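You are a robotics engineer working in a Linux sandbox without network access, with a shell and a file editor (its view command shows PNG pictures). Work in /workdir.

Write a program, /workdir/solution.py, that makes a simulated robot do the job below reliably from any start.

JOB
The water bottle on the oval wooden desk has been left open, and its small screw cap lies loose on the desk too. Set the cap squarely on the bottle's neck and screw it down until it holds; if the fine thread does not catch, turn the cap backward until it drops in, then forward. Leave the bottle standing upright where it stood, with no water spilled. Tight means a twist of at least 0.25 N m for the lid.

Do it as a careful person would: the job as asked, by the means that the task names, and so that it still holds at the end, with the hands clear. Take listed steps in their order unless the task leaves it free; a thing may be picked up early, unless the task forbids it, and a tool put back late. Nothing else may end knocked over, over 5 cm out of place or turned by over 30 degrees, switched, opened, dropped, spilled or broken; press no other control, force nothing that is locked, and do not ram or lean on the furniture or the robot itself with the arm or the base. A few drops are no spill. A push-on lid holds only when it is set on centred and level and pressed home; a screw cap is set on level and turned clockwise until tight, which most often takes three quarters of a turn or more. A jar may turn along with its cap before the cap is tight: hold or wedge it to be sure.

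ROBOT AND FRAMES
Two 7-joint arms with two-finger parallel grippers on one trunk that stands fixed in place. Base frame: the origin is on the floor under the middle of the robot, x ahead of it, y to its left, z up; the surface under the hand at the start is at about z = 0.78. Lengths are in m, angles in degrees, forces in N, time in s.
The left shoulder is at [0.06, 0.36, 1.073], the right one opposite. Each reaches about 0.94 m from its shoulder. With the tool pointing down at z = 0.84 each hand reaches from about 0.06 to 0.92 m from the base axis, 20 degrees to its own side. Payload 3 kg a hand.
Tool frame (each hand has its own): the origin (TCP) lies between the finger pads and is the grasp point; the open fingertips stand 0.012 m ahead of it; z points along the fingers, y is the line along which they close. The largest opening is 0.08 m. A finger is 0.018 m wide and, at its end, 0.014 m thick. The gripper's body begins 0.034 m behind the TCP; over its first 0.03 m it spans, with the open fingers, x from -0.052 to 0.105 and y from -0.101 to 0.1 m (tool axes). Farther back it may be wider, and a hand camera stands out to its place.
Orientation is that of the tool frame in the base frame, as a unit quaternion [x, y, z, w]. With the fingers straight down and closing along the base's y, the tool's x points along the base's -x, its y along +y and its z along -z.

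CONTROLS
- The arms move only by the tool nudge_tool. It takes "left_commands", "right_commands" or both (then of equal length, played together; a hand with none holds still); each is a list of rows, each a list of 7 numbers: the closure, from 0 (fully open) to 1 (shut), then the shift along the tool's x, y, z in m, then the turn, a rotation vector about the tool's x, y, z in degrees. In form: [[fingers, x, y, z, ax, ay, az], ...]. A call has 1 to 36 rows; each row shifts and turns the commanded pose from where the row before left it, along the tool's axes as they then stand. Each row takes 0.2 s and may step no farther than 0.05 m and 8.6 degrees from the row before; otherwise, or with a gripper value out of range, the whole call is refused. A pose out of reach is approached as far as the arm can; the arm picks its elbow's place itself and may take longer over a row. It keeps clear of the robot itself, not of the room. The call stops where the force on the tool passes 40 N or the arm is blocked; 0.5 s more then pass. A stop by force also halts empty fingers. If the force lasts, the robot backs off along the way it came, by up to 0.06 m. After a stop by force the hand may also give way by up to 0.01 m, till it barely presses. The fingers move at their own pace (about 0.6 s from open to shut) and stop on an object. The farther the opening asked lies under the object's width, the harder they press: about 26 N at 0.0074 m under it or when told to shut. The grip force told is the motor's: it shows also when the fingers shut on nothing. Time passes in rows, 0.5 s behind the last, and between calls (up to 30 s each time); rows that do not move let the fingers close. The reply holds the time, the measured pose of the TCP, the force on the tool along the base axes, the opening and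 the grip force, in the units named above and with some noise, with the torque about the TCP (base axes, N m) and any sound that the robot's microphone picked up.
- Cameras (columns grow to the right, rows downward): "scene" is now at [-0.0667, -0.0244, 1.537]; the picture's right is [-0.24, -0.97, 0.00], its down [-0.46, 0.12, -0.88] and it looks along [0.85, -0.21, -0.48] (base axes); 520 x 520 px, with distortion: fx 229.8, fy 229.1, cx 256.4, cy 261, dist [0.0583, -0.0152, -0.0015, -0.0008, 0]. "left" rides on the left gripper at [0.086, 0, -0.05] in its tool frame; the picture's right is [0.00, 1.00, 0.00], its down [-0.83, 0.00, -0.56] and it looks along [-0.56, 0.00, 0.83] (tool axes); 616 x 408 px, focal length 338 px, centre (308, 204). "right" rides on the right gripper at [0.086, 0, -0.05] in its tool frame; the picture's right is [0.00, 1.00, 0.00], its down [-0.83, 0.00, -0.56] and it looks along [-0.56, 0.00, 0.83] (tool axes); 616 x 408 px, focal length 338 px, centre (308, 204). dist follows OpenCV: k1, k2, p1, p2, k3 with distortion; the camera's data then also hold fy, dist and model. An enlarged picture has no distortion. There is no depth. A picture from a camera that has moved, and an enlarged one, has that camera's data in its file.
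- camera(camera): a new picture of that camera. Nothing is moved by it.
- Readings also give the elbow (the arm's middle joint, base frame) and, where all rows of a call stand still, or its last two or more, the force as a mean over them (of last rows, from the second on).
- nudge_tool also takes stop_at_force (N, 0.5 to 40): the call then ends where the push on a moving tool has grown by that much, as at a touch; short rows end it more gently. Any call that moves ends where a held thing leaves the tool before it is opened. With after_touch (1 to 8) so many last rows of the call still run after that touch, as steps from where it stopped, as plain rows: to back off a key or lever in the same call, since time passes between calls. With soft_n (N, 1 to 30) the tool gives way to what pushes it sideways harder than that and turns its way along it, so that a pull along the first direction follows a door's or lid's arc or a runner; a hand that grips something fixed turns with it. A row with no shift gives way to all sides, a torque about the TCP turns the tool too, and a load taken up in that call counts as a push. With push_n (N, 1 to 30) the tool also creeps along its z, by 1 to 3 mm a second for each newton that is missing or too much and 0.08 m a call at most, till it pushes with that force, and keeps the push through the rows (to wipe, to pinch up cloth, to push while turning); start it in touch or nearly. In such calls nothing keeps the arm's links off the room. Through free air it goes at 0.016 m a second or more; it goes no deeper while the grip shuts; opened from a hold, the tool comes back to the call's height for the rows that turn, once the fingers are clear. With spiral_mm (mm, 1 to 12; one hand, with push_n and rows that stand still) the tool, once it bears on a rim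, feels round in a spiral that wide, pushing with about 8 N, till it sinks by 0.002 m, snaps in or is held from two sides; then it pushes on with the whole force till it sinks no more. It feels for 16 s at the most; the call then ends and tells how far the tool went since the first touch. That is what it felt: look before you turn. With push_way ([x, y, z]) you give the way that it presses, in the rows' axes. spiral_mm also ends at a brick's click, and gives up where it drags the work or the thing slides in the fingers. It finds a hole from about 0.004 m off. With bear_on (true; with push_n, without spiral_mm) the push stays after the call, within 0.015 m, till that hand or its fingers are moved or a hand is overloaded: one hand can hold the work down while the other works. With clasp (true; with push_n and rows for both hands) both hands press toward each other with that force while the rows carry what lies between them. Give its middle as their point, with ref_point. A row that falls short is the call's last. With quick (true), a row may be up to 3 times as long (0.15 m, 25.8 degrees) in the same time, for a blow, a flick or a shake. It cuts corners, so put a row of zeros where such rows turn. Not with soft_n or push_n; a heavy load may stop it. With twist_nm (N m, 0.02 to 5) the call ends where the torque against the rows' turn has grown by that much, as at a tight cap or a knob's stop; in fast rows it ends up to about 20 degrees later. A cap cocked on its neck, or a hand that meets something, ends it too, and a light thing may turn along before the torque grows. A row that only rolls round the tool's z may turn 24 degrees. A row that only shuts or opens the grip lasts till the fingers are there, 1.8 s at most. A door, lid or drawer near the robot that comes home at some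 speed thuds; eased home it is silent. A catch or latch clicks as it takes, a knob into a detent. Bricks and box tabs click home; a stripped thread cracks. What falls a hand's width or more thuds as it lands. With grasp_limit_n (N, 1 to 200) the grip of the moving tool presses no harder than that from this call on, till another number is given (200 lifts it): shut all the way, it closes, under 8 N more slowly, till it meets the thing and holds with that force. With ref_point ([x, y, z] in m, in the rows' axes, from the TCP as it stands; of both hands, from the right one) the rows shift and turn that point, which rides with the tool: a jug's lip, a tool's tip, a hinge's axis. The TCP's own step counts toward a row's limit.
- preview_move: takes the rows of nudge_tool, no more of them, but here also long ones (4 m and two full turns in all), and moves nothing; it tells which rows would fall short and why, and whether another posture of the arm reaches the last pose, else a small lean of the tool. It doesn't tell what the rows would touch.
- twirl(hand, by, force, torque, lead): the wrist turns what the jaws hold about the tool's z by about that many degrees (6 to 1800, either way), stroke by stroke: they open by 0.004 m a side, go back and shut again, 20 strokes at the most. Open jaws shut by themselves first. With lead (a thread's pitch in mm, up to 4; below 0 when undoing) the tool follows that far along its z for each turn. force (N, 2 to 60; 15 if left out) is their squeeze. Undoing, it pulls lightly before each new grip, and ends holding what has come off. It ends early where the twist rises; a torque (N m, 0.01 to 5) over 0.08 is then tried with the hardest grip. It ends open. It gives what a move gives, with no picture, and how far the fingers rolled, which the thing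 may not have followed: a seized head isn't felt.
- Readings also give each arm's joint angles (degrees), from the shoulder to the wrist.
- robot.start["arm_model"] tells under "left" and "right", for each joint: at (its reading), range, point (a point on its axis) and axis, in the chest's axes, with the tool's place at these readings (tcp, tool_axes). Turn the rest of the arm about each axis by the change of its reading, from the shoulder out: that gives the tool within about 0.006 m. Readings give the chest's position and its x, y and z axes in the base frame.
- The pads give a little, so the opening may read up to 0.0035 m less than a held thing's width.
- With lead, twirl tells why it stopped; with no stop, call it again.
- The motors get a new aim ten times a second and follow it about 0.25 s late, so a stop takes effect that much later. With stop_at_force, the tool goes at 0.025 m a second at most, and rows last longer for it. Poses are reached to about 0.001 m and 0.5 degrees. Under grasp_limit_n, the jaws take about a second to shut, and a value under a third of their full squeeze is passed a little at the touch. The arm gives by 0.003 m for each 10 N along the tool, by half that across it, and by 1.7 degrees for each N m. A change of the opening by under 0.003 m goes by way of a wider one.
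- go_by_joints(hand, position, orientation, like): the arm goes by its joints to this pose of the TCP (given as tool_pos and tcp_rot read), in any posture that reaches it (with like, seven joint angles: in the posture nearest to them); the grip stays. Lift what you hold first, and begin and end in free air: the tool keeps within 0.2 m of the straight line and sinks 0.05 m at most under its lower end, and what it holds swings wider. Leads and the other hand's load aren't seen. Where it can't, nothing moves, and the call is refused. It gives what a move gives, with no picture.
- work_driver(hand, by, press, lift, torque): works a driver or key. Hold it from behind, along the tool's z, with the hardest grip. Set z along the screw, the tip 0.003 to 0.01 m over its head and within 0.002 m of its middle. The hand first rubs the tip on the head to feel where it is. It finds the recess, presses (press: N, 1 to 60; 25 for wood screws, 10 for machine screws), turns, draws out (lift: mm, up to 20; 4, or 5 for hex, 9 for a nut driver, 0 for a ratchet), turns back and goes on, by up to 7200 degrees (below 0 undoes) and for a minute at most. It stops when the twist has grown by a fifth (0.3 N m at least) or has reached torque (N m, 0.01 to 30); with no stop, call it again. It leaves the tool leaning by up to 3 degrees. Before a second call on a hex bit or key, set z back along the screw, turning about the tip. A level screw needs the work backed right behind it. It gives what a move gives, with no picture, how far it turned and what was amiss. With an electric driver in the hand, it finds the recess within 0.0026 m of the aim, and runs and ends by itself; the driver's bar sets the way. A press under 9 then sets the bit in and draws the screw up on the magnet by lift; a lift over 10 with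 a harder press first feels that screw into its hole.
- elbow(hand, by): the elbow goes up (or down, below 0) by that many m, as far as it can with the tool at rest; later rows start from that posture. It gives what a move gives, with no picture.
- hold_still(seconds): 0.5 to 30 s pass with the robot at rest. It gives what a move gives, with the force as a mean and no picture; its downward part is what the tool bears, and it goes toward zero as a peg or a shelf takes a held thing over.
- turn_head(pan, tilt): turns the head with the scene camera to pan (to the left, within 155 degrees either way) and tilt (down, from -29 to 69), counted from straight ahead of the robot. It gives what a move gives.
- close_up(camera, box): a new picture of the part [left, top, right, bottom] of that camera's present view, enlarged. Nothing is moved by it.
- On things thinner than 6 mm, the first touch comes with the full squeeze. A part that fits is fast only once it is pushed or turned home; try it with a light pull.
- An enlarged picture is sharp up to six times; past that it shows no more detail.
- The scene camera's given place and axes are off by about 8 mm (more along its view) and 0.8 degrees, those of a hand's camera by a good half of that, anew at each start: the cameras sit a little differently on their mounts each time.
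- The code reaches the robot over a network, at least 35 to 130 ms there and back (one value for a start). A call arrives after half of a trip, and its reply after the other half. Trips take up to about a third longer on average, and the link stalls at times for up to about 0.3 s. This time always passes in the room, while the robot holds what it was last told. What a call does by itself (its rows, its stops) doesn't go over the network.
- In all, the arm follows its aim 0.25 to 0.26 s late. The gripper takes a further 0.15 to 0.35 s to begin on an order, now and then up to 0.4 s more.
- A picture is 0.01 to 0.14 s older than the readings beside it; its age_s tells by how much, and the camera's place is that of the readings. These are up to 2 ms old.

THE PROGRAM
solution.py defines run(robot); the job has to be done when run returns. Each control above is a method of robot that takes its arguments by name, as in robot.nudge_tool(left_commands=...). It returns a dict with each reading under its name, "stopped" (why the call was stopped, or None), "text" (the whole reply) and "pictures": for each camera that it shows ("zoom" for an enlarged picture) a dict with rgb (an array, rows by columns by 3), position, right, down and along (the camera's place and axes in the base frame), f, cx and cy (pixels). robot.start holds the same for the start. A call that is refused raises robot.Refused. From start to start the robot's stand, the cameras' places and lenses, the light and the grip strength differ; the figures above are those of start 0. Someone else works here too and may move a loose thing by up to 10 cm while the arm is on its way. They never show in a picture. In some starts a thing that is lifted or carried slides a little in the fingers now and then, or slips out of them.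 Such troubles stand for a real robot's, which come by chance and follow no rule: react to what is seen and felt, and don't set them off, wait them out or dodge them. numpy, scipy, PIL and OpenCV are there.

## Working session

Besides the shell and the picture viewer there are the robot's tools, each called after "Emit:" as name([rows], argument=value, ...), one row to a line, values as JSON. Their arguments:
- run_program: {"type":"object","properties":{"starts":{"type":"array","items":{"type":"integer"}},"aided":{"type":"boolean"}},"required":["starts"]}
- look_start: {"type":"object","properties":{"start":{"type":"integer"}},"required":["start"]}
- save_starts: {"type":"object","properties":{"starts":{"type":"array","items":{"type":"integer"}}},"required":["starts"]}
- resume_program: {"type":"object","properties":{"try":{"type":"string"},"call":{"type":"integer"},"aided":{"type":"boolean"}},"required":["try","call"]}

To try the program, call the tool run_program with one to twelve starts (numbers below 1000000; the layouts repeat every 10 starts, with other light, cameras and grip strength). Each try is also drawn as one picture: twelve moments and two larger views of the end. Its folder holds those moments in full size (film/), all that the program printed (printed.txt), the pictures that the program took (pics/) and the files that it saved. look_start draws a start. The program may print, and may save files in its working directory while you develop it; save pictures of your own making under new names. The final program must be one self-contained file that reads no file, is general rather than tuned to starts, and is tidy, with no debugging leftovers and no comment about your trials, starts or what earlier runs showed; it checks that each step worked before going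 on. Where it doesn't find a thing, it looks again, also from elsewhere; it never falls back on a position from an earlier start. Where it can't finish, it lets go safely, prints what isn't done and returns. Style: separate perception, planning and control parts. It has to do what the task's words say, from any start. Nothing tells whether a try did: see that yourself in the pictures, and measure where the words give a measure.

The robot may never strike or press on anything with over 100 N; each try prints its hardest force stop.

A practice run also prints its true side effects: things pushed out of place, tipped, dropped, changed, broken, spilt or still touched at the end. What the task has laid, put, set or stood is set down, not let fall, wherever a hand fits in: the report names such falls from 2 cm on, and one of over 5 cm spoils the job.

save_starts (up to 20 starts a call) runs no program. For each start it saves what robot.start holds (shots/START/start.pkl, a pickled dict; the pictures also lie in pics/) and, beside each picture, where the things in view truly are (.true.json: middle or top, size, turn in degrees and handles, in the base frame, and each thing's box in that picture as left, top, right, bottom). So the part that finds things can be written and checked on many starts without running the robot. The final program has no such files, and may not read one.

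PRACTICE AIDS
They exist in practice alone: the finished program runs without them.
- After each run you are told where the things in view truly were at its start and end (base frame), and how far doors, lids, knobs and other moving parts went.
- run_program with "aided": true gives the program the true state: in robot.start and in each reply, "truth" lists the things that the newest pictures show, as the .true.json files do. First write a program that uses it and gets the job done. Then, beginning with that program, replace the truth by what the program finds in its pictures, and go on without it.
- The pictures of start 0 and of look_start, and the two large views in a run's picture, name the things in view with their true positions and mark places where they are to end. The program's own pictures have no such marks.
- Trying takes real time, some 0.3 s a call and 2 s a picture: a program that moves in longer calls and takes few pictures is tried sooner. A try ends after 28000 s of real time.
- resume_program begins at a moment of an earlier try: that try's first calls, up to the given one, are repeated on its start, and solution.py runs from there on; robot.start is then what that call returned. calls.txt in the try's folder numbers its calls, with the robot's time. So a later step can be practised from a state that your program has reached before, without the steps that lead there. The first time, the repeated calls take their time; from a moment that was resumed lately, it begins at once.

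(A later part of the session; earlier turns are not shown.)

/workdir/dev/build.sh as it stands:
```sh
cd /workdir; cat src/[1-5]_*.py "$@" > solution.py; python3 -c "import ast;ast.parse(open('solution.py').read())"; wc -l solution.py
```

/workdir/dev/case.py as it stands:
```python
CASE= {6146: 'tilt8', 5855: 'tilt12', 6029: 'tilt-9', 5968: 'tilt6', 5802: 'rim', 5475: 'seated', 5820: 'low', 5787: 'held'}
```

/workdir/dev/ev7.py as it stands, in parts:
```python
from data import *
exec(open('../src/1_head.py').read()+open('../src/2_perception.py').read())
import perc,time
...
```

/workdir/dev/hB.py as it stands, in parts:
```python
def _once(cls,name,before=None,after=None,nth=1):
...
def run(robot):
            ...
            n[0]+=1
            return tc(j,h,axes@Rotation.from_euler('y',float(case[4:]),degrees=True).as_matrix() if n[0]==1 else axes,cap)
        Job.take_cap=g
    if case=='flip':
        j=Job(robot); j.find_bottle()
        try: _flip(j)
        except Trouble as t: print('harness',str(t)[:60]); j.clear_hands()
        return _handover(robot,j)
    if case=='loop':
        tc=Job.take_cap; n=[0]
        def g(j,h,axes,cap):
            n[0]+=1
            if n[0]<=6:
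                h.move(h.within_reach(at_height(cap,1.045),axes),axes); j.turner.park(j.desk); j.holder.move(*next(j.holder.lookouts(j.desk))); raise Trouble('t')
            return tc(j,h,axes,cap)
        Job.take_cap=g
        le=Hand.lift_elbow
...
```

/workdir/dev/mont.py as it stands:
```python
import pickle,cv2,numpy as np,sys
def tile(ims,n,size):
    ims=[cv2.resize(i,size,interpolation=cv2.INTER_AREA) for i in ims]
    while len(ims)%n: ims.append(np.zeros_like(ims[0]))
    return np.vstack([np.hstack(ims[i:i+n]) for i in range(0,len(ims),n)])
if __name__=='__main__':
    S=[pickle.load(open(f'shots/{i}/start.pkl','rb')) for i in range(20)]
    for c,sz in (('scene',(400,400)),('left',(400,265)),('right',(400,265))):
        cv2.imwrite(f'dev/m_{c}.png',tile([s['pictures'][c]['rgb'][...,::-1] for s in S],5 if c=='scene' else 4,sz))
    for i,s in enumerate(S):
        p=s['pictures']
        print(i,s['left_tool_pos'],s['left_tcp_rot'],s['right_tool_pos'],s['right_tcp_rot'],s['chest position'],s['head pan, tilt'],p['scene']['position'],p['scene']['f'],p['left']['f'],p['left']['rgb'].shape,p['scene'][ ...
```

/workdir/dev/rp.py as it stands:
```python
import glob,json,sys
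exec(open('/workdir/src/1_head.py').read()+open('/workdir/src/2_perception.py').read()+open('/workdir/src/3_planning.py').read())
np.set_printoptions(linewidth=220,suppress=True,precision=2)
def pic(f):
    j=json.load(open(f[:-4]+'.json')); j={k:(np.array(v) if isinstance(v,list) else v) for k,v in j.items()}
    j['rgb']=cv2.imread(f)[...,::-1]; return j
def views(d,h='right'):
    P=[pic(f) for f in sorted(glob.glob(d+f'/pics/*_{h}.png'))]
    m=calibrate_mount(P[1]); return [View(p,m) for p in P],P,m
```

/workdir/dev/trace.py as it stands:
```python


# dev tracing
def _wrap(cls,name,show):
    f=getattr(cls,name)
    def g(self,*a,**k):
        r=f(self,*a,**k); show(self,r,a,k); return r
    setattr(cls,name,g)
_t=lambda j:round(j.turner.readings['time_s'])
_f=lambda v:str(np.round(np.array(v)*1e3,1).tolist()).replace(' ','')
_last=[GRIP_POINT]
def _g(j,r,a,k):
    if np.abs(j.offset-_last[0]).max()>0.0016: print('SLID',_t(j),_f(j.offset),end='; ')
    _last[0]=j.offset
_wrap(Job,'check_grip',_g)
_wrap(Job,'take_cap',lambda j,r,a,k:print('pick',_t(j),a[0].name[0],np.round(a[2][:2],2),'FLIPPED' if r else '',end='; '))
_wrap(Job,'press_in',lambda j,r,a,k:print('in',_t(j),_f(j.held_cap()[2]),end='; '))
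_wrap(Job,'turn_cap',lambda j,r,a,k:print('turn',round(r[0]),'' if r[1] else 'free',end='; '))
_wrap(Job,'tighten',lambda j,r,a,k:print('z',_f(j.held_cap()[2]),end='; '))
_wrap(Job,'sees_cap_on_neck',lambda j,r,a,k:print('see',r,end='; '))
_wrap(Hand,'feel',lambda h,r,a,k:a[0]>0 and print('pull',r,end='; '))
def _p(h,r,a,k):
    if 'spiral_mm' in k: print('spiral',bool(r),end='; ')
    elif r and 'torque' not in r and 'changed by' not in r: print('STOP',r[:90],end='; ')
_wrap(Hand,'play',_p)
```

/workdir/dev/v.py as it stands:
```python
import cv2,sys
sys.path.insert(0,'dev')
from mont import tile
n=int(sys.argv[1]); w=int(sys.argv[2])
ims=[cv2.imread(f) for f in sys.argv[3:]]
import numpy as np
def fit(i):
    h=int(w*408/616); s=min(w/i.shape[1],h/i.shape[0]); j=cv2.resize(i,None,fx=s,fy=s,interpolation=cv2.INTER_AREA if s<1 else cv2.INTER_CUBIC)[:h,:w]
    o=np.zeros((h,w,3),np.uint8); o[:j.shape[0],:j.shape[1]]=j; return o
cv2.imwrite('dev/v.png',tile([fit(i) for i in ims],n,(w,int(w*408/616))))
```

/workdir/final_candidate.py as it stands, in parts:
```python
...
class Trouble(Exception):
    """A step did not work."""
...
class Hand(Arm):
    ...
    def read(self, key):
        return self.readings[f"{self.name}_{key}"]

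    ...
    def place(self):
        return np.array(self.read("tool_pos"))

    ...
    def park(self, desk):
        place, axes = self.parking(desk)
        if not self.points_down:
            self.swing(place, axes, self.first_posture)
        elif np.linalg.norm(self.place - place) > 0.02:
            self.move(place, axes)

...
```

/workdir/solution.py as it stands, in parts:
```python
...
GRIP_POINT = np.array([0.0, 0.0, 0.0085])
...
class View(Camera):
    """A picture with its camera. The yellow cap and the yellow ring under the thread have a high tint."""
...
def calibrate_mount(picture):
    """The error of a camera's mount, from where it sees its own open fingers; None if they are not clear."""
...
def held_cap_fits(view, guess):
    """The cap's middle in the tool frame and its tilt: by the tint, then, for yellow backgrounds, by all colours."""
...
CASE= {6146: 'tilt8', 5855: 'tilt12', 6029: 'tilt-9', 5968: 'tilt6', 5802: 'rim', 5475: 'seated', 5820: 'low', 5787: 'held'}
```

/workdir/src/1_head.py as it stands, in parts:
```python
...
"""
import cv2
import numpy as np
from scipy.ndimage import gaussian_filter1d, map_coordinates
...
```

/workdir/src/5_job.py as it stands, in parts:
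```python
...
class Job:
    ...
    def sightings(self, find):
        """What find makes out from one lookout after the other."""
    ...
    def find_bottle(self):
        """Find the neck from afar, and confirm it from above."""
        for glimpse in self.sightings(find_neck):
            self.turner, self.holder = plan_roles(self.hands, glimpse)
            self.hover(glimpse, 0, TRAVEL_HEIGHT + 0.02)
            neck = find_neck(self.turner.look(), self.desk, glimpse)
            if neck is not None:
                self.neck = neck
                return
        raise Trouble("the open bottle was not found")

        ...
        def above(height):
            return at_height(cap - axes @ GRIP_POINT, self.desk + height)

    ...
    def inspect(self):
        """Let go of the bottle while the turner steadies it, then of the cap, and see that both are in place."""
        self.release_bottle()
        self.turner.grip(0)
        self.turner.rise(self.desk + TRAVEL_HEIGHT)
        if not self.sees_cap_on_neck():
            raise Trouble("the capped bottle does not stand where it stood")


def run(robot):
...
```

Emit:
run_program(starts=[0,1,2,3,4,5,6,7])

```text
start 0: the program ran to its end; ended at 183 s after 104 calls; force stops 0; side effects: none; picture: runs/044_start0/film.png
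truly, at the start (base frame, m): water bottle middle [0.71, -0.05, 0.886], turned 0.0 degrees
truly, at the end (base frame, m): water bottle middle [0.712, -0.049, 0.886], turned 0.0 degrees; lid middle [0.712, -0.049, 0.99], turned -48.0 degrees; desk drawer middle [0.695, -0.191, 0.661], slid to 0.0 (shut 0.0, open 0.3)
truly, parts that move: desk drawer slides from 0 (shut) to 300 (open) mm: 0 at the start, 0 to 0 on the way, 0 at the end; laptop lid turns from 0 (shut) to 125 (open) degrees: -0 at the start, -0 to -0 on the way, -0 at the end
case tilt8
pick 38 r [0.68 0.1 ] ; Trouble: the cap does not sit squarely in the fingers.
pull False; STOP stopped in row 5 (right hand): the held thing left the tool; the commanded pose is now the; Trouble: the right hand was stopped (stopped in row 5 (right hand): the held thing left the tool; the commanded pose is now the measured one).
see False; pick 109 r [0.69 0.09] ; SLID 134 [-1.2,0.0,11.0]; SLID 136 [0.5,0.0,9.9]; in 143 993.1; turn 3 ; turn 254 ; z 987.8; see True; Done: the cap is screwed down with 0.39 N m, and the bottle stands in its place.

start 1: the program ran to its end; ended at 639 s after 347 calls; force stops 0; side effects: water/cap on the floor; water/cap was dropped, not set down; picture: runs/044_start1/film.png
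truly, at the start (base frame, m): water bottle middle [0.76, -0.1, 0.886], turned 0.0 degrees; lid middle [0.73, 0.05, 0.786], turned 0.0 degrees
truly, at the end (base frame, m): water bottle middle [0.76, -0.1, 0.886], turned 0.0 degrees
truly, parts that move: desk drawer slides from 0 (shut) to 300 (open) mm: 0 at the start, 0 to 0 on the way, 0 at the end
case tilt12
pick 40 r [0.73 0.05] ; Trouble: the cap does not sit squarely in the fingers.
pull False; STOP stopped in row 8 (right hand): the held thing left the tool; the commanded pose is now the; Trouble: the right hand was stopped (stopped in row 8 (right hand): the held thing left the tool; the commanded pose is now the measured one).
see False; Trouble: the cap was not found.
see False; Trouble: the cap was not found.
see False; Trouble: the cap was not found.
see False; Trouble: the cap was not found.
see False; Trouble: the cap was not found.
see False; Trouble: the cap was not found.
Not done: the cap is not screwed tight on the bottle.

start 2: the program ran to its end; ended at 185 s after 98 calls; force stops 0; side effects: none; picture: runs/044_start2/film.png
truly, at the start (base frame, m): water bottle middle [0.71, -0.1, 0.886], turned 0.0 degrees; lid middle [0.68, 0.05, 0.786], turned 0.0 degrees
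truly, at the end (base frame, m): water bottle middle [0.711, -0.099, 0.886], turned 0.0 degrees; lid middle [0.711, -0.099, 0.99], turned -54.0 degrees; desk drawer middle [0.695, -0.241, 0.661], slid to 0.0 (shut 0.0, open 0.3)
truly, parts that move: desk drawer slides from 0 (shut) to 300 (open) mm: 0 at the start, 0 to 0 on the way, 0 at the end; laptop lid turns from 0 (shut) to 125 (open) degrees: -0 at the start, -0 to -0 on the way, -0 at the end
case tilt-9
pick 40 r [0.68 0.05] ; Trouble: the cap does not sit squarely in the fingers.
pull False; pick 106 r [0.68 0.05] ; spiral True; in 144 993.4; turn 3 ; turn 254 ; z 988.8; see True; Done: the cap is screwed down with 0.41 N m, and the bottle stands in its place.

start 3: the program ran to its end; ended at 212 s after 109 calls; force stops 0; side effects: none; picture: runs/044_start3/film.png
truly, at the start (base frame, m): water bottle middle [0.71, -0.05, 0.886], turned 0.0 degrees; lid middle [0.68, 0.1, 0.786], turned 0.0 degrees
truly, at the end (base frame, m): water bottle middle [0.71, -0.05, 0.886], turned -1.0 degrees; lid middle [0.71, -0.05, 0.99], turned -48.0 degrees; desk drawer middle [0.695, -0.191, 0.661], slid to 0.0 (shut 0.0, open 0.3)
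truly, parts that move: desk drawer slides from 0 (shut) to 300 (open) mm: 0 at the start, 0 to 0 on the way, 0 at the end; laptop lid turns from 0 (shut) to 125 (open) degrees: -0 at the start, -0 to -0 on the way, -0 at the end
case tilt6
pick 50 r [0.68 0.1 ] ; SLID 54 [2.1,-0.0,7.9]; Trouble: the cap does not sit squarely in the fingers.
pull False; pick 134 r [0.68 0.1 ] ; SLID 138 [-0.4,-0.0,9.0]; SLID 160 [-2.6,0.0,10.6]; in 170 992.5; turn 4 ; turn 255 ; z 988.3; see True; Done: the cap is screwed down with 0.39 N m, and the bottle stands in its place.

start 4: the program ran to its end; ended at 323 s after 194 calls; force stops 0; side effects: none; picture: runs/044_start4/film.png
truly, at the start (base frame, m): water bottle middle [0.76, -0.1, 0.886], turned 0.0 degrees
truly, at the end (base frame, m): water bottle middle [0.76, -0.1, 0.886], turned 1.0 degrees
truly, parts that move: desk drawer slides from 0 (shut) to 300 (open) mm: 0 at the start, 0 to 0 on the way, 0 at the end; laptop lid turns from 0 (shut) to 125 (open) degrees: -0 at the start, -0 to -0 on the way, -0 at the end
case rim
pick 40 r [0.73 0.05] ; DROP at [762.1,-100.3,1019.7]; Trouble: the cap is not in the fingers.
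see True; Trouble: the fingers missed the cap on the neck.
STOP stopped in row 17 (right hand): the held thing left the tool; the commanded pose is now th; pull True; see False; Trouble: no hand can get at the cap.
see False; Trouble: no hand can get at the cap.
see False; Trouble: no hand can get at the cap.
see False; Trouble: no hand can get at the cap.
see False; Trouble: no hand can get at the cap.
see False; Trouble: no hand can get at the cap.
Not done: the cap is not screwed tight on the bottle.

start 5: the program ran to its end; ended at 223 s after 118 calls; force stops 0; side effects: none; picture: runs/044_start5/film.png
truly, at the start (base frame, m): water bottle middle [0.71, -0.1, 0.886], turned 0.0 degrees; lid middle [0.68, 0.05, 0.786], turned 0.0 degrees
truly, at the end (base frame, m): water bottle middle [0.71, -0.099, 0.886], turned -1.0 degrees; lid middle [0.71, -0.099, 0.99], turned -50.0 degrees; desk drawer middle [0.695, -0.241, 0.661], slid to 0.0 (shut 0.0, open 0.3)
truly, parts that move: desk drawer slides from 0 (shut) to 300 (open) mm: 0 at the start, 0 to 0 on the way, 0 at the end; laptop lid turns from 0 (shut) to 125 (open) degrees: -0 at the start, -0 to -0 on the way, -0 at the end
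case seated
pick 40 r [0.68 0.05] ; in 73 993.3; Trouble: test.
pull False; pick 146 r [0.68 0.05] ; spiral True; in 183 993.3; turn 4 ; turn 254 ; z 989.5; see True; Done: the cap is screwed down with 0.43 N m, and the bottle stands in its place.

start 6: the program ran to its end; ended at 137 s after 82 calls; force stops 0; side effects: none; picture: runs/044_start6/film.png
truly, at the start (base frame, m): water bottle middle [0.71, -0.05, 0.886], turned 0.0 degrees
truly, at the end (base frame, m): water bottle middle [0.71, -0.05, 0.886], turned -3.0 degrees; lid middle [0.71, -0.05, 0.99], turned -51.0 degrees; desk drawer middle [0.695, -0.191, 0.661], slid to 0.0 (shut 0.0, open 0.3)
truly, parts that move: desk drawer slides from 0 (shut) to 300 (open) mm: 0 at the start, 0 to 0 on the way, 0 at the end; laptop lid turns from 0 (shut) to 125 (open) degrees: -0 at the start, -0 to -0 on the way, -0 at the end
case low
pick 40 r [0.68 0.1 ] ; DROP at [710.2,-49.9,1013.8]; Trouble: the cap is not in the fingers.
see True; in 95 992.8; turn 5 ; turn 254 ; z 987.0; see True; Done: the cap is screwed down with 0.40 N m, and the bottle stands in its place.

start 7: the program ran to its end; ended at 129 s after 76 calls; force stops 0; side effects: none; picture: runs/044_start7/film.png
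truly, at the start (base frame, m): water bottle middle [0.76, -0.1, 0.886], turned 0.0 degrees; lid middle [0.73, 0.05, 0.786], turned 0.0 degrees
truly, at the end (base frame, m): water bottle middle [0.76, -0.1, 0.886], turned -1.0 degrees; lid middle [0.76, -0.1, 0.99], turned -144.0 degrees; desk drawer middle [0.745, -0.241, 0.661], slid to 0.0 (shut 0.0, open 0.3)
truly, parts that move: desk drawer slides from 0 (shut) to 300 (open) mm: 0 at the start, 0 to 0 on the way, 0 at the end; laptop lid turns from 0 (shut) to 125 (open) degrees: -0 at the start, -0 to -0 on the way, -0 at the end
case held
pick 40 r [0.73 0.05] ; DROP at [759.6,-100.2,1042.1]; Trouble: the cap is not in the fingers.
see True; SLID 85 [0.9,-0.0,10.6]; in 88 992.9; turn 3 ; turn 254 ; z 988.5; see True; Done: the cap is screwed down with 0.38 N m, and the bottle stands in its place.
```

```bash
cd /workdir; ls runs/044_start4/pics | grep right.png | sed -n '14,26p' | tr '\n' ' '; python3 dev/v.py 3 500 $(ls runs/044_start4/pics/*_right.png | sed -n '16,21p'); sed -n '40,62p' runs/044_start4/calls.txt | tr '\n' ';'
```

```text
046_right.png 055_right.png 061_right.png 075_right.png 077_right.png 085_right.png 087_right.png 089_right.png 092_right.png 094_right.png 097_right.png 099_right.png 102_right.png 40 70.6 s nudge_tool;41 72.0 s nudge_tool;42 73.3 s nudge_tool;43 74.8 s nudge_tool;44 74.9 s camera;45 77.2 s nudge_tool;46 78.3 s nudge_tool;47 79.4 s elbow;48 82.2 s nudge_tool;49 82.3 s camera;50 85.4 s nudge_tool;51 88.0 s nudge_tool;52 89.3 s nudge_tool;53 90.5 s nudge_tool;54 92.4 s nudge_tool;55 97.2 s nudge_tool;56 98.7 s nudge_tool;57 99.9 s nudge_tool;58 101.2 s elbow;59 104.0 s nudge_tool;60 104.1 s camera;61 107.1 s nudge_tool;62 107.2 s camera;
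```

View /workdir/dev/v.png

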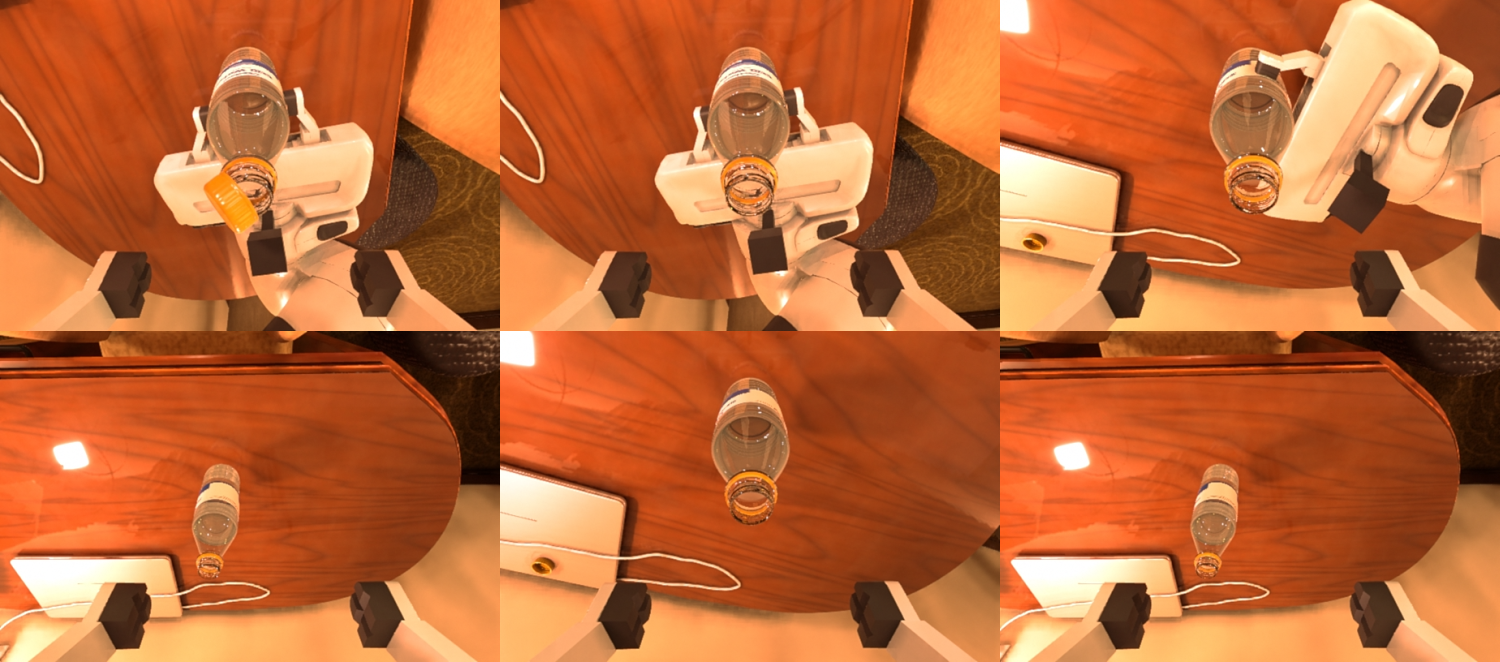

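```bash
cd /workdir; python3 - <<'E'
p='src/5_job.py'
s=open(p).read()
s=s.replace('''        """Find the neck from afar, and confirm it from above."""
        for glimpse in self.sightings(find_neck):
''','''        """Confirm the neck from above: where it was seen a moment ago, or else where it shows from afar."""
        for glimpse in chain([] if self.neck is None else [self.neck], self.sightings(find_neck)):
''')
open(p,'w').write(s)
p='src/1_head.py'
s=open(p).read()
s=s.replace('import cv2\n','from itertools import chain\n\nimport cv2\n')
open(p,'w').write(s)
p='dev/hB.py'
s=open(p).read()
s=s.replace("    if case=='loop':",'''    if case=='shifted':
        def d(j): j.neck=j.neck+[-0.03,0.04,0]
        _once(Job,'hold_bottle',before=d)
    if case=='loop':''')
open(p,'w').write(s)
E
python3 dev/key.py "{0:'tilt8',1:'tilt12',10:'tilt10',11:'tilt-10',12:'shifted',13:'desk'}" > dev/case.py; sh dev/build.sh dev/trace.py dev/harness.py dev/hB.py dev/case.py
```

```text
1063 solution.py
```

Emit:
run_program(starts=[0,1,10,11,12,13])

```text
start 0: the program ran to its end; ended at 191 s after 97 calls; force stops 0; side effects: none; picture: runs/045_start0/film.png
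truly, at the start (base frame, m): water bottle middle [0.71, -0.05, 0.886], turned 0.0 degrees
truly, at the end (base frame, m): water bottle middle [0.711, -0.05, 0.886], turned 0.0 degrees; lid middle [0.711, -0.05, 0.99], turned -51.0 degrees; desk drawer middle [0.695, -0.191, 0.661], slid to 0.0 (shut 0.0, open 0.3)
truly, parts that move: desk drawer slides from 0 (shut) to 300 (open) mm: 0 at the start, 0 to 0 on the way, 0 at the end; laptop lid turns from 0 (shut) to 125 (open) degrees: -0 at the start, -0 to -0 on the way, -0 at the end
case tilt8
pick 38 r [0.68 0.1 ] ; Trouble: the cap does not sit squarely in the fingers.
pull False; pick 100 r [0.68 0.1 ] ; SLID 103 [2.5,-0.0,9.3]; SLID 124 [0.1,0.0,11.1]; SLID 126 [1.7,-0.0,9.9]; spiral False; in 149 992.9; turn 6 ; turn 255 ; z 988.0; see True; Done: the cap is screwed down with 0.39 N m, and the bottle stands in its place.

start 1: the program ran to its end; ended at 122 s after 67 calls; force stops 0; side effects: none; picture: runs/045_start1/film.png
truly, at the start (base frame, m): water bottle middle [0.76, -0.1, 0.886], turned 0.0 degrees; lid middle [0.73, 0.05, 0.786], turned 0.0 degrees
truly, at the end (base frame, m): water bottle middle [0.761, -0.099, 0.886], turned -1.0 degrees; lid middle [0.761, -0.099, 0.99], turned -40.0 degrees; desk drawer middle [0.745, -0.241, 0.661], slid to 0.0 (shut 0.0, open 0.3)
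truly, parts that move: desk drawer slides from 0 (shut) to 300 (open) mm: 0 at the start, 0 to 0 on the way, 0 at the end; laptop lid turns from 0 (shut) to 125 (open) degrees: -0 at the start, -0 to -0 on the way, -0 at the end
case tilt12
pick 39 r [0.73 0.05] ; SLID 54 [-1.3,-0.0,9.8]; spiral True; in 82 994.0; turn 12 ; turn 255 ; z 988.8; see True; Done: the cap is screwed down with 0.46 N m, and the bottle stands in its place.

start 10: the program ran to its end; ended at 184 s after 95 calls; force stops 0; side effects: none; picture: runs/045_start10/film.png
truly, at the start (base frame, m): water bottle middle [0.71, -0.05, 0.886], turned 0.0 degrees
truly, at the end (base frame, m): water bottle middle [0.708, -0.047, 0.886], turned 0.0 degrees; lid middle [0.708, -0.047, 0.99], turned -48.0 degrees; desk drawer middle [0.695, -0.191, 0.661], slid to 0.0 (shut 0.0, open 0.3)
truly, parts that move: desk drawer slides from 0 (shut) to 300 (open) mm: 0 at the start, 0 to 0 on the way, 0 at the end; laptop lid turns from 0 (shut) to 125 (open) degrees: -0 at the start, -0 to -0 on the way, -0 at the end
case tilt10
pick 38 r [0.68 0.1 ] ; Trouble: the cap does not sit squarely in the fingers.
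pull False; pick 101 r [0.69 0.09] ; spiral True; in 142 993.1; turn 4 ; turn 255 ; z 987.5; see True; Done: the cap is screwed down with 0.42 N m, and the bottle stands in its place.

start 11: the program ran to its end; ended at 179 s after 95 calls; force stops 0; side effects: none; picture: runs/045_start11/film.png
truly, at the start (base frame, m): water bottle middle [0.76, -0.1, 0.886], turned 0.0 degrees; lid middle [0.73, 0.05, 0.786], turned 0.0 degrees
truly, at the end (base frame, m): water bottle middle [0.761, -0.1, 0.886], turned -2.0 degrees; lid middle [0.761, -0.1, 0.99], turned -49.0 degrees; desk drawer middle [0.745, -0.241, 0.661], slid to 0.0 (shut 0.0, open 0.3)
truly, parts that move: desk drawer slides from 0 (shut) to 300 (open) mm: 0 at the start, 0 to 0 on the way, 0 at the end; laptop lid turns from 0 (shut) to 125 (open) degrees: -0 at the start, -0 to -0 on the way, -0 at the end
case tilt-10
pick 39 r [0.73 0.05] ; Trouble: the cap does not sit squarely in the fingers.
pull False; pick 101 r [0.71 0.04] ; spiral True; in 138 993.7; turn 3 ; turn 253 ; z 989.0; see True; Done: the cap is screwed down with 0.39 N m, and the bottle stands in its place.

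start 12: the program ran to its end; ended at 181 s after 97 calls; force stops 0; side effects: none; picture: runs/045_start12/film.png
truly, at the start (base frame, m): water bottle middle [0.71, -0.1, 0.886], turned 0.0 degrees
truly, at the end (base frame, m): water bottle middle [0.71, -0.1, 0.886], turned -1.0 degrees; lid middle [0.71, -0.1, 0.99], turned -50.0 degrees; desk drawer middle [0.695, -0.241, 0.661], slid to 0.0 (shut 0.0, open 0.3)
truly, parts that move: desk drawer slides from 0 (shut) to 300 (open) mm: 0 at the start, 0 to 0 on the way, 0 at the end; laptop lid turns from 0 (shut) to 125 (open) degrees: -0 at the start, -0 to -0 on the way, -0 at the end
case shifted
pick 40 r [0.68 0.05] ; Trouble: the bottle is not where it was.
pull False; pick 108 r [0.68 0.05] ; in 141 993.1; turn 3 ; turn 254 ; z 989.1; see True; Done: the cap is screwed down with 0.41 N m, and the bottle stands in its place.

start 13: the program ran to its end; ended at 159 s after 97 calls; force stops 0; side effects: none; picture: runs/045_start13/film.png
truly, at the start (base frame, m): water bottle middle [0.71, -0.05, 0.886], turned 0.0 degrees
truly, at the end (base frame, m): water bottle middle [0.711, -0.05, 0.886], turned 0.0 degrees; lid middle [0.711, -0.05, 0.99], turned -53.0 degrees; desk drawer middle [0.695, -0.191, 0.661], slid to 0.0 (shut 0.0, open 0.3)
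truly, parts that move: desk drawer slides from 0 (shut) to 300 (open) mm: 0 at the start, 0 to 0 on the way, 0 at the end; laptop lid turns from 0 (shut) to 125 (open) degrees: -0 at the start, -0 to -0 on the way, -0 at the end
case desk
pick 38 r [0.68 0.1 ] ; DROP at [679.3,98.3,1041.0]; Trouble: the cap is not in the fingers.
see False; pick 85 r [0.68 0.1 ] ; in 118 993.1; turn 3 ; turn 254 ; z 987.4; see True; Done: the cap is screwed down with 0.38 N m, and the bottle stands in its place.
```

```bash
cd /workdir/dev; cat > t11.py <<'E'
from rp import *
for d,ns in (('045_start1',range(28,56)),('044_start1',range(28,34)),('045_start10',range(28,34)),('045_start11',range(28,34)),('045_start0',range(28,34))):
    fs=sorted(glob.glob(f'/workdir/runs/{d}/pics/*_right.png')); m=calibrate_mount(pic(fs[1]))
    for f in fs:
        if int(f[-13:-10]) in ns: print(d,f[-13:-10],[(np.round(a*1000,1).tolist(),round(float(t),1)) for a,t in held_cap_fits(View(pic(f),m),GRIP_POINT)])
E
python3 t11.py; cd ..; sh dev/build.sh; awk 'length>120' solution.py; python3 - <<'E'
import ast,re,collections
s=open('/workdir/solution.py').read(); t=ast.parse(s)
names=collections.Counter(re.findall(r'[A-Za-z_][A-Za-z_0-9]*',s))
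print([n for n in {getattr(x,'name',None) or getattr(x,'id',None) for x in ast.walk(t) if isinstance(x,(ast.FunctionDef,ast.ClassDef,ast.Name))} if names[n]<2 and n not in dir(__builtins__)])
E
```

```text
045_start1 031 [([-1.5, -0.0, 10.1], -5.9), ([1.0, 0.1, 8.2], -3.0)]
045_start1 033 [([-1.5, -0.0, 10.1], -5.9), ([1.0, 0.1, 8.3], -3.3)]
045_start1 036 [([-1.2, -0.1, 9.9], -5.4), ([0.6, -0.0, 8.5], -3.7)]
045_start1 038 [([-1.3, -0.1, 9.8], -4.4), ([0.3, -0.1, 8.7], -3.5)]
045_start1 044 [([0.2, -0.3, 9.0], 0.0), ([1.2, -0.4, 8.0], -2.6)]
045_start1 046 [([-1.2, 0.0, 10.0], -2.2), ([-2.7, -0.0, 11.5], -12.9)]
045_start1 051 [([-1.2, -0.1, 10.0], -1.9), ([-3.0, 0.1, 11.9], -15.3)]
045_start1 054 [([-0.9, -0.1, 9.8], -1.7), ([-0.0, -0.4, 9.8], -10.9)]
044_start1 031 [([-0.6, -0.2, 13.4], -10.7), ([0.3, 0.0, 12.4], -13.8)]
045_start10 031 [([1.2, 0.3, 16.7], -53.5), ([2.7, 0.2, 15.4], -53.7)]
045_start11 031 [([-0.5, -0.1, 10.4], 9.3), ([1.5, 0.0, 8.9], 10.5)]
045_start0 031 [([0.5, -0.2, 8.8], -8.4), ([1.8, -0.2, 7.9], -6.3)]
947 solution.py
['run']
```

```bash
cd /workdir; cp solution.py final_candidate.py; md5sum solution.py; grep -c "CASE\|_wrap\|_Proxy" solution.py
```

```text
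0b2faf733da007e063e180a958658143  solution.py
0
```

Emit:
run_program(starts=[4310,5421,6532,7643,8754,9865,10976,21087,32198,43209,54318,65425])

```text
start 4310: the program ran to its end; ended at 116 s after 65 calls; force stops 0; side effects: none; picture: runs/046_start4310/film.png
truly, at the start (base frame, m): water bottle middle [0.71, -0.05, 0.886], turned 0.0 degrees; lid middle [0.68, 0.1, 0.786], turned 0.0 degrees
truly, at the end (base frame, m): water bottle middle [0.712, -0.05, 0.886], turned 0.0 degrees; lid middle [0.712, -0.05, 0.99], turned -48.0 degrees; desk drawer middle [0.695, -0.191, 0.661], slid to 0.0 (shut 0.0, open 0.3)
truly, parts that move: desk drawer slides from 0 (shut) to 300 (open) mm: 0 at the start, 0 to 0 on the way, 0 at the end; laptop lid turns from 0 (shut) to 125 (open) degrees: -0 at the start, -0 to -0 on the way, -0 at the end
Done: the cap is screwed down with 0.41 N m, and the bottle stands in its place.

start 5421: the program ran to its end; ended at 113 s after 65 calls; force stops 0; side effects: none; picture: runs/046_start5421/film.png
truly, at the start (base frame, m): water bottle middle [0.76, -0.1, 0.886], turned 0.0 degrees
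truly, at the end (base frame, m): water bottle middle [0.759, -0.1, 0.886], turned -3.0 degrees; lid middle [0.759, -0.1, 0.99], turned -51.0 degrees; desk drawer middle [0.745, -0.241, 0.661], slid to 0.0 (shut 0.0, open 0.3)
truly, parts that move: desk drawer slides from 0 (shut) to 300 (open) mm: 0 at the start, 0 to 0 on the way, 0 at the end; laptop lid turns from 0 (shut) to 125 (open) degrees: -0 at the start, -0 to -0 on the way, -0 at the end
Done: the cap is screwed down with 0.39 N m, and the bottle stands in its place.

start 6532: the program ran to its end; ended at 114 s after 67 calls; force stops 0; side effects: none; picture: runs/046_start6532/film.png
truly, at the start (base frame, m): water bottle middle [0.71, -0.1, 0.886], turned 0.0 degrees; lid middle [0.68, 0.05, 0.786], turned 0.0 degrees
truly, at the end (base frame, m): water bottle middle [0.71, -0.1, 0.886], turned -2.0 degrees; lid middle [0.71, -0.1, 0.99], turned -54.0 degrees; desk drawer middle [0.695, -0.241, 0.661], slid to 0.0 (shut 0.0, open 0.3)
truly, parts that move: desk drawer slides from 0 (shut) to 300 (open) mm: 0 at the start, 0 to 0 on the way, 0 at the end; laptop lid turns from 0 (shut) to 125 (open) degrees: -0 at the start, -0 to -0 on the way, -0 at the end
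Done: the cap is screwed down with 0.41 N m, and the bottle stands in its place.

start 7643: the program ran to its end; ended at 115 s after 65 calls; force stops 0; side effects: none; picture: runs/046_start7643/film.png
truly, at the start (base frame, m): water bottle middle [0.71, -0.05, 0.886], turned 0.0 degrees
truly, at the end (base frame, m): water bottle middle [0.71, -0.051, 0.886], turned -1.0 degrees; lid middle [0.71, -0.051, 0.99], turned -49.0 degrees; desk drawer middle [0.695, -0.191, 0.661], slid to 0.0 (shut 0.0, open 0.3)
truly, parts that move: desk drawer slides from 0 (shut) to 300 (open) mm: 0 at the start, 0 to 0 on the way, 0 at the end; laptop lid turns from 0 (shut) to 125 (open) degrees: -0 at the start, -0 to -0 on the way, -0 at the end
Done: the cap is screwed down with 0.39 N m, and the bottle stands in its place.

start 8754: the program ran to its end; ended at 117 s after 65 calls; force stops 0; side effects: none; picture: runs/046_start8754/film.png
truly, at the start (base frame, m): water bottle middle [0.76, -0.1, 0.886], turned 0.0 degrees
truly, at the end (base frame, m): water bottle middle [0.763, -0.099, 0.886], turned -2.0 degrees; lid middle [0.763, -0.099, 0.99], turned -50.0 degrees; desk drawer middle [0.745, -0.241, 0.661], slid to 0.0 (shut 0.0, open 0.3)
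truly, parts that move: desk drawer slides from 0 (shut) to 300 (open) mm: 0 at the start, 0 to 0 on the way, 0 at the end; laptop lid turns from 0 (shut) to 125 (open) degrees: -0 at the start, -0 to -0 on the way, -0 at the end
Done: the cap is screwed down with 0.39 N m, and the bottle stands in its place.

start 9865: the program ran to its end; ended at 122 s after 68 calls; force stops 0; side effects: none; picture: runs/046_start9865/film.png
truly, at the start (base frame, m): water bottle middle [0.71, -0.1, 0.886], turned 0.0 degrees
truly, at the end (base frame, m): water bottle middle [0.71, -0.101, 0.886], turned -2.0 degrees; lid middle [0.71, -0.101, 0.99], turned -52.0 degrees; desk drawer middle [0.695, -0.241, 0.661], slid to 0.0 (shut 0.0, open 0.3)
truly, parts that move: desk drawer slides from 0 (shut) to 300 (open) mm: 0 at the start, 0 to 0 on the way, 0 at the end; laptop lid turns from 0 (shut) to 125 (open) degrees: -0 at the start, -0 to -0 on the way, -0 at the end
Done: the cap is screwed down with 0.44 N m, and the bottle stands in its place.

start 10976: the program ran to its end; ended at 115 s after 65 calls; force stops 0; side effects: none; picture: runs/046_start10976/film.png
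truly, at the start (base frame, m): water bottle middle [0.71, -0.05, 0.886], turned 0.0 degrees
truly, at the end (base frame, m): water bottle middle [0.71, -0.05, 0.886], turned -1.0 degrees; lid middle [0.71, -0.05, 0.99], turned -49.0 degrees; desk drawer middle [0.695, -0.191, 0.661], slid to 0.0 (shut 0.0, open 0.3)
truly, parts that move: desk drawer slides from 0 (shut) to 300 (open) mm: 0 at the start, 0 to 0 on the way, 0 at the end; laptop lid turns from 0 (shut) to 125 (open) degrees: -0 at the start, -0 to -0 on the way, -0 at the end
Done: the cap is screwed down with 0.39 N m, and the bottle stands in its place.

start 21087: the program ran to its end; ended at 113 s after 67 calls; force stops 0; side effects: none; picture: runs/046_start21087/film.png
truly, at the start (base frame, m): water bottle middle [0.76, -0.1, 0.886], turned 0.0 degrees; lid middle [0.73, 0.05, 0.786], turned 0.0 degrees
truly, at the end (base frame, m): water bottle middle [0.759, -0.1, 0.886], turned -3.0 degrees; lid middle [0.759, -0.1, 0.99], turned -50.0 degrees; desk drawer middle [0.745, -0.241, 0.661], slid to 0.0 (shut 0.0, open 0.3)
truly, parts that move: desk drawer slides from 0 (shut) to 300 (open) mm: 0 at the start, 0 to 0 on the way, 0 at the end; laptop lid turns from 0 (shut) to 125 (open) degrees: -0 at the start, -0 to -0 on the way, -0 at the end
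Done: the cap is screwed down with 0.39 N m, and the bottle stands in its place.

start 32198: the program ran to its end; ended at 113 s after 65 calls; force stops 0; side effects: none; picture: runs/046_start32198/film.png
truly, at the start (base frame, m): water bottle middle [0.71, -0.1, 0.886], turned 0.0 degrees
truly, at the end (base frame, m): water bottle middle [0.711, -0.099, 0.886], turned -1.0 degrees; lid middle [0.711, -0.099, 0.99], turned -50.0 degrees; desk drawer middle [0.695, -0.241, 0.661], slid to 0.0 (shut 0.0, open 0.3)
truly, parts that move: desk drawer slides from 0 (shut) to 300 (open) mm: 0 at the start, 0 to 0 on the way, 0 at the end; laptop lid turns from 0 (shut) to 125 (open) degrees: -0 at the start, -0 to -0 on the way, -0 at the end
Done: the cap is screwed down with 0.41 N m, and the bottle stands in its place.

start 43209: the program ran to its end; ended at 110 s after 64 calls; force stops 0; side effects: none; picture: runs/046_start43209/film.png
truly, at the start (base frame, m): water bottle middle [0.71, -0.05, 0.886], turned 0.0 degrees; lid middle [0.68, 0.1, 0.786], turned 0.0 degrees
truly, at the end (base frame, m): water bottle middle [0.709, -0.05, 0.886], turned -1.0 degrees; lid middle [0.709, -0.05, 0.99], turned -47.0 degrees; desk drawer middle [0.695, -0.191, 0.661], slid to 0.0 (shut 0.0, open 0.3)
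truly, parts that move: desk drawer slides from 0 (shut) to 300 (open) mm: 0 at the start, 0 to 0 on the way, 0 at the end; laptop lid turns from 0 (shut) to 125 (open) degrees: -0 at the start, -0 to -0 on the way, -0 at the end
Done: the cap is screwed down with 0.40 N m, and the bottle stands in its place.

start 54318: the program ran to its end; ended at 111 s after 65 calls; force stops 0; side effects: none; picture: runs/046_start54318/film.png
truly, at the start (base frame, m): water bottle middle [0.71, -0.1, 0.886], turned 0.0 degrees
truly, at the end (base frame, m): water bottle middle [0.71, -0.1, 0.886], turned 0.0 degrees; lid middle [0.71, -0.1, 0.99], turned -52.0 degrees; desk drawer middle [0.695, -0.241, 0.661], slid to 0.0 (shut 0.0, open 0.3)
truly, parts that move: desk drawer slides from 0 (shut) to 300 (open) mm: 0 at the start, 0 to 0 on the way, 0 at the end; laptop lid turns from 0 (shut) to 125 (open) degrees: -0 at the start, -0 to -0 on the way, -0 at the end
Done: the cap is screwed down with 0.40 N m, and the bottle stands in its place.

start 65425: the program ran to its end; ended at 114 s after 67 calls; force stops 0; side effects: none; picture: runs/046_start65425/film.png
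truly, at the start (base frame, m): water bottle middle [0.71, -0.1, 0.886], turned 0.0 degrees; lid middle [0.68, 0.05, 0.786], turned 0.0 degrees
truly, at the end (base frame, m): water bottle middle [0.709, -0.099, 0.886], turned -1.0 degrees; lid middle [0.709, -0.099, 0.99], turned -55.0 degrees; desk drawer middle [0.695, -0.241, 0.661], slid to 0.0 (shut 0.0, open 0.3)
truly, parts that move: desk drawer slides from 0 (shut) to 300 (open) mm: 0 at the start, 0 to 0 on the way, 0 at the end; laptop lid turns from 0 (shut) to 125 (open) degrees: -0 at the start, -0 to -0 on the way, -0 at the end
Done: the cap is screwed down with 0.42 N m, and the bottle stands in its place.
```

```bash
cd /workdir; md5sum solution.py final_candidate.py runs/046_start65425/solution.py; cat runs/046_*/printed.txt | sort | uniq -c
```

```text
0b2faf733da007e063e180a958658143  solution.py
0b2faf733da007e063e180a958658143  final_candidate.py
0b2faf733da007e063e180a958658143  runs/046_start65425/solution.py
      5 Done: the cap is screwed down with 0.39 N m, and the bottle stands in its place.
      2 Done: the cap is screwed down with 0.40 N m, and the bottle stands in its place.
      3 Done: the cap is screwed down with 0.41 N m, and the bottle stands in its place.
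      1 Done: the cap is screwed down with 0.42 N m, and the bottle stands in its place.
      1 Done: the cap is screwed down with 0.44 N m, and the bottle stands in its place.
```

View /workdir/runs/046_start65425/film.png

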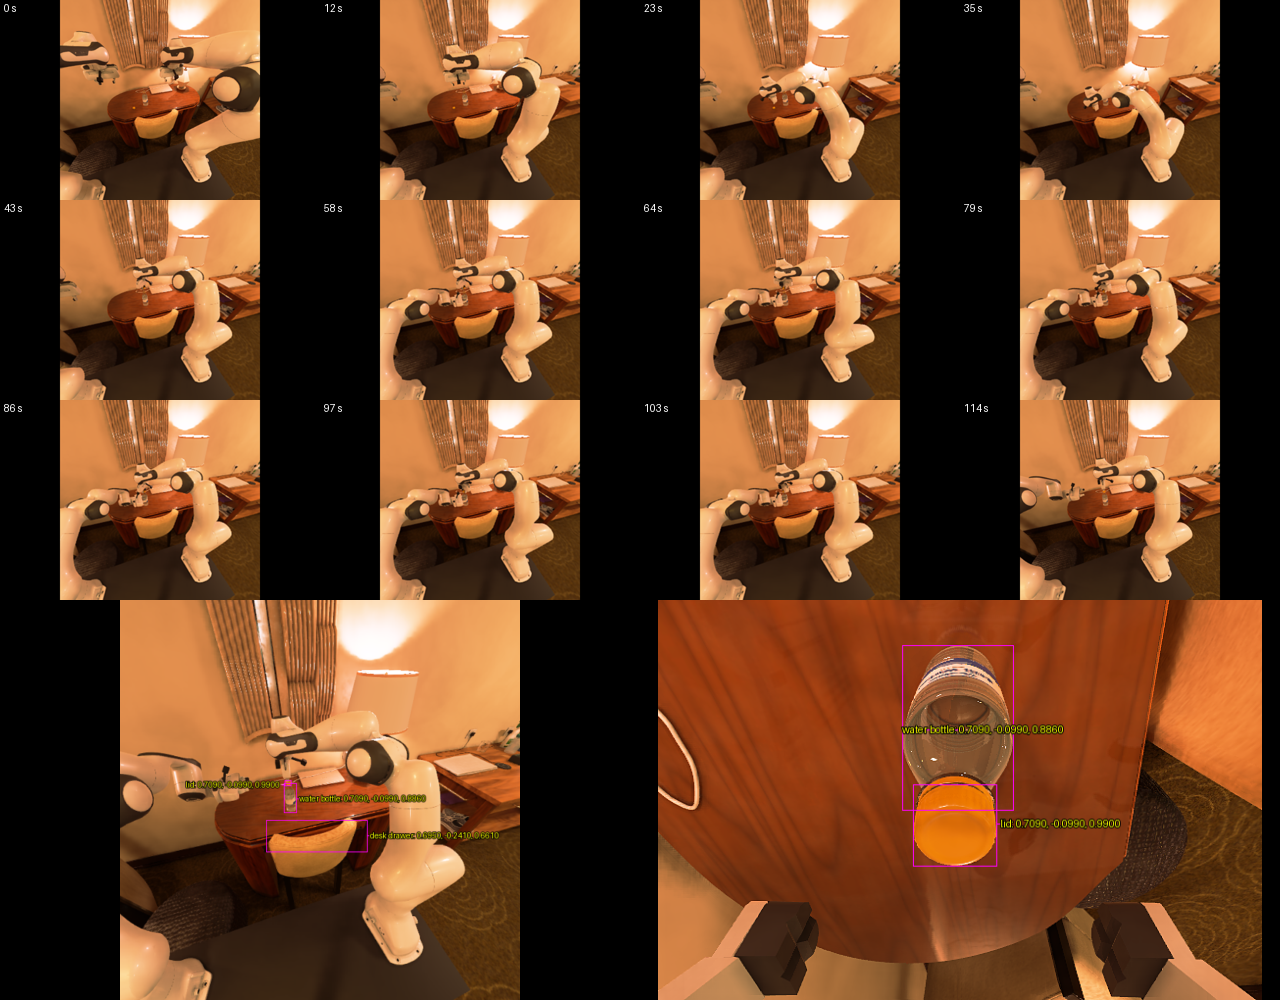

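```bash
cd /workdir; python3 - <<'E'
p='src/5_job.py'
s=open(p).read()
s=s.replace('''            raise Trouble("the capped bottle does not stand where it stood")
''','''            raise Trouble("the capped bottle does not stand where it stood")
        self.turner.park(self.desk)
''')
s=s.replace('''"""Let go of the bottle while the turner steadies it, then of the cap, and see that both are in place."""''','''"""Let go of the bottle while the turner steadies it, then of the cap; see both in place, and withdraw."""''')
open(p,'w').write(s)
E
sh dev/build.sh; awk 'length>120' solution.py; diff final_candidate.py solution.py; md5sum solution.py
```

```text
948 solution.py
924c924
<         """Let go of the bottle while the turner steadies it, then of the cap, and see that both are in place."""
---
>         """Let go of the bottle while the turner steadies it, then of the cap; see both in place, and withdraw."""
929a930
>         self.turner.park(self.desk)
8dbcb6ee29617fe3642721bdb6f8de37  solution.py
```

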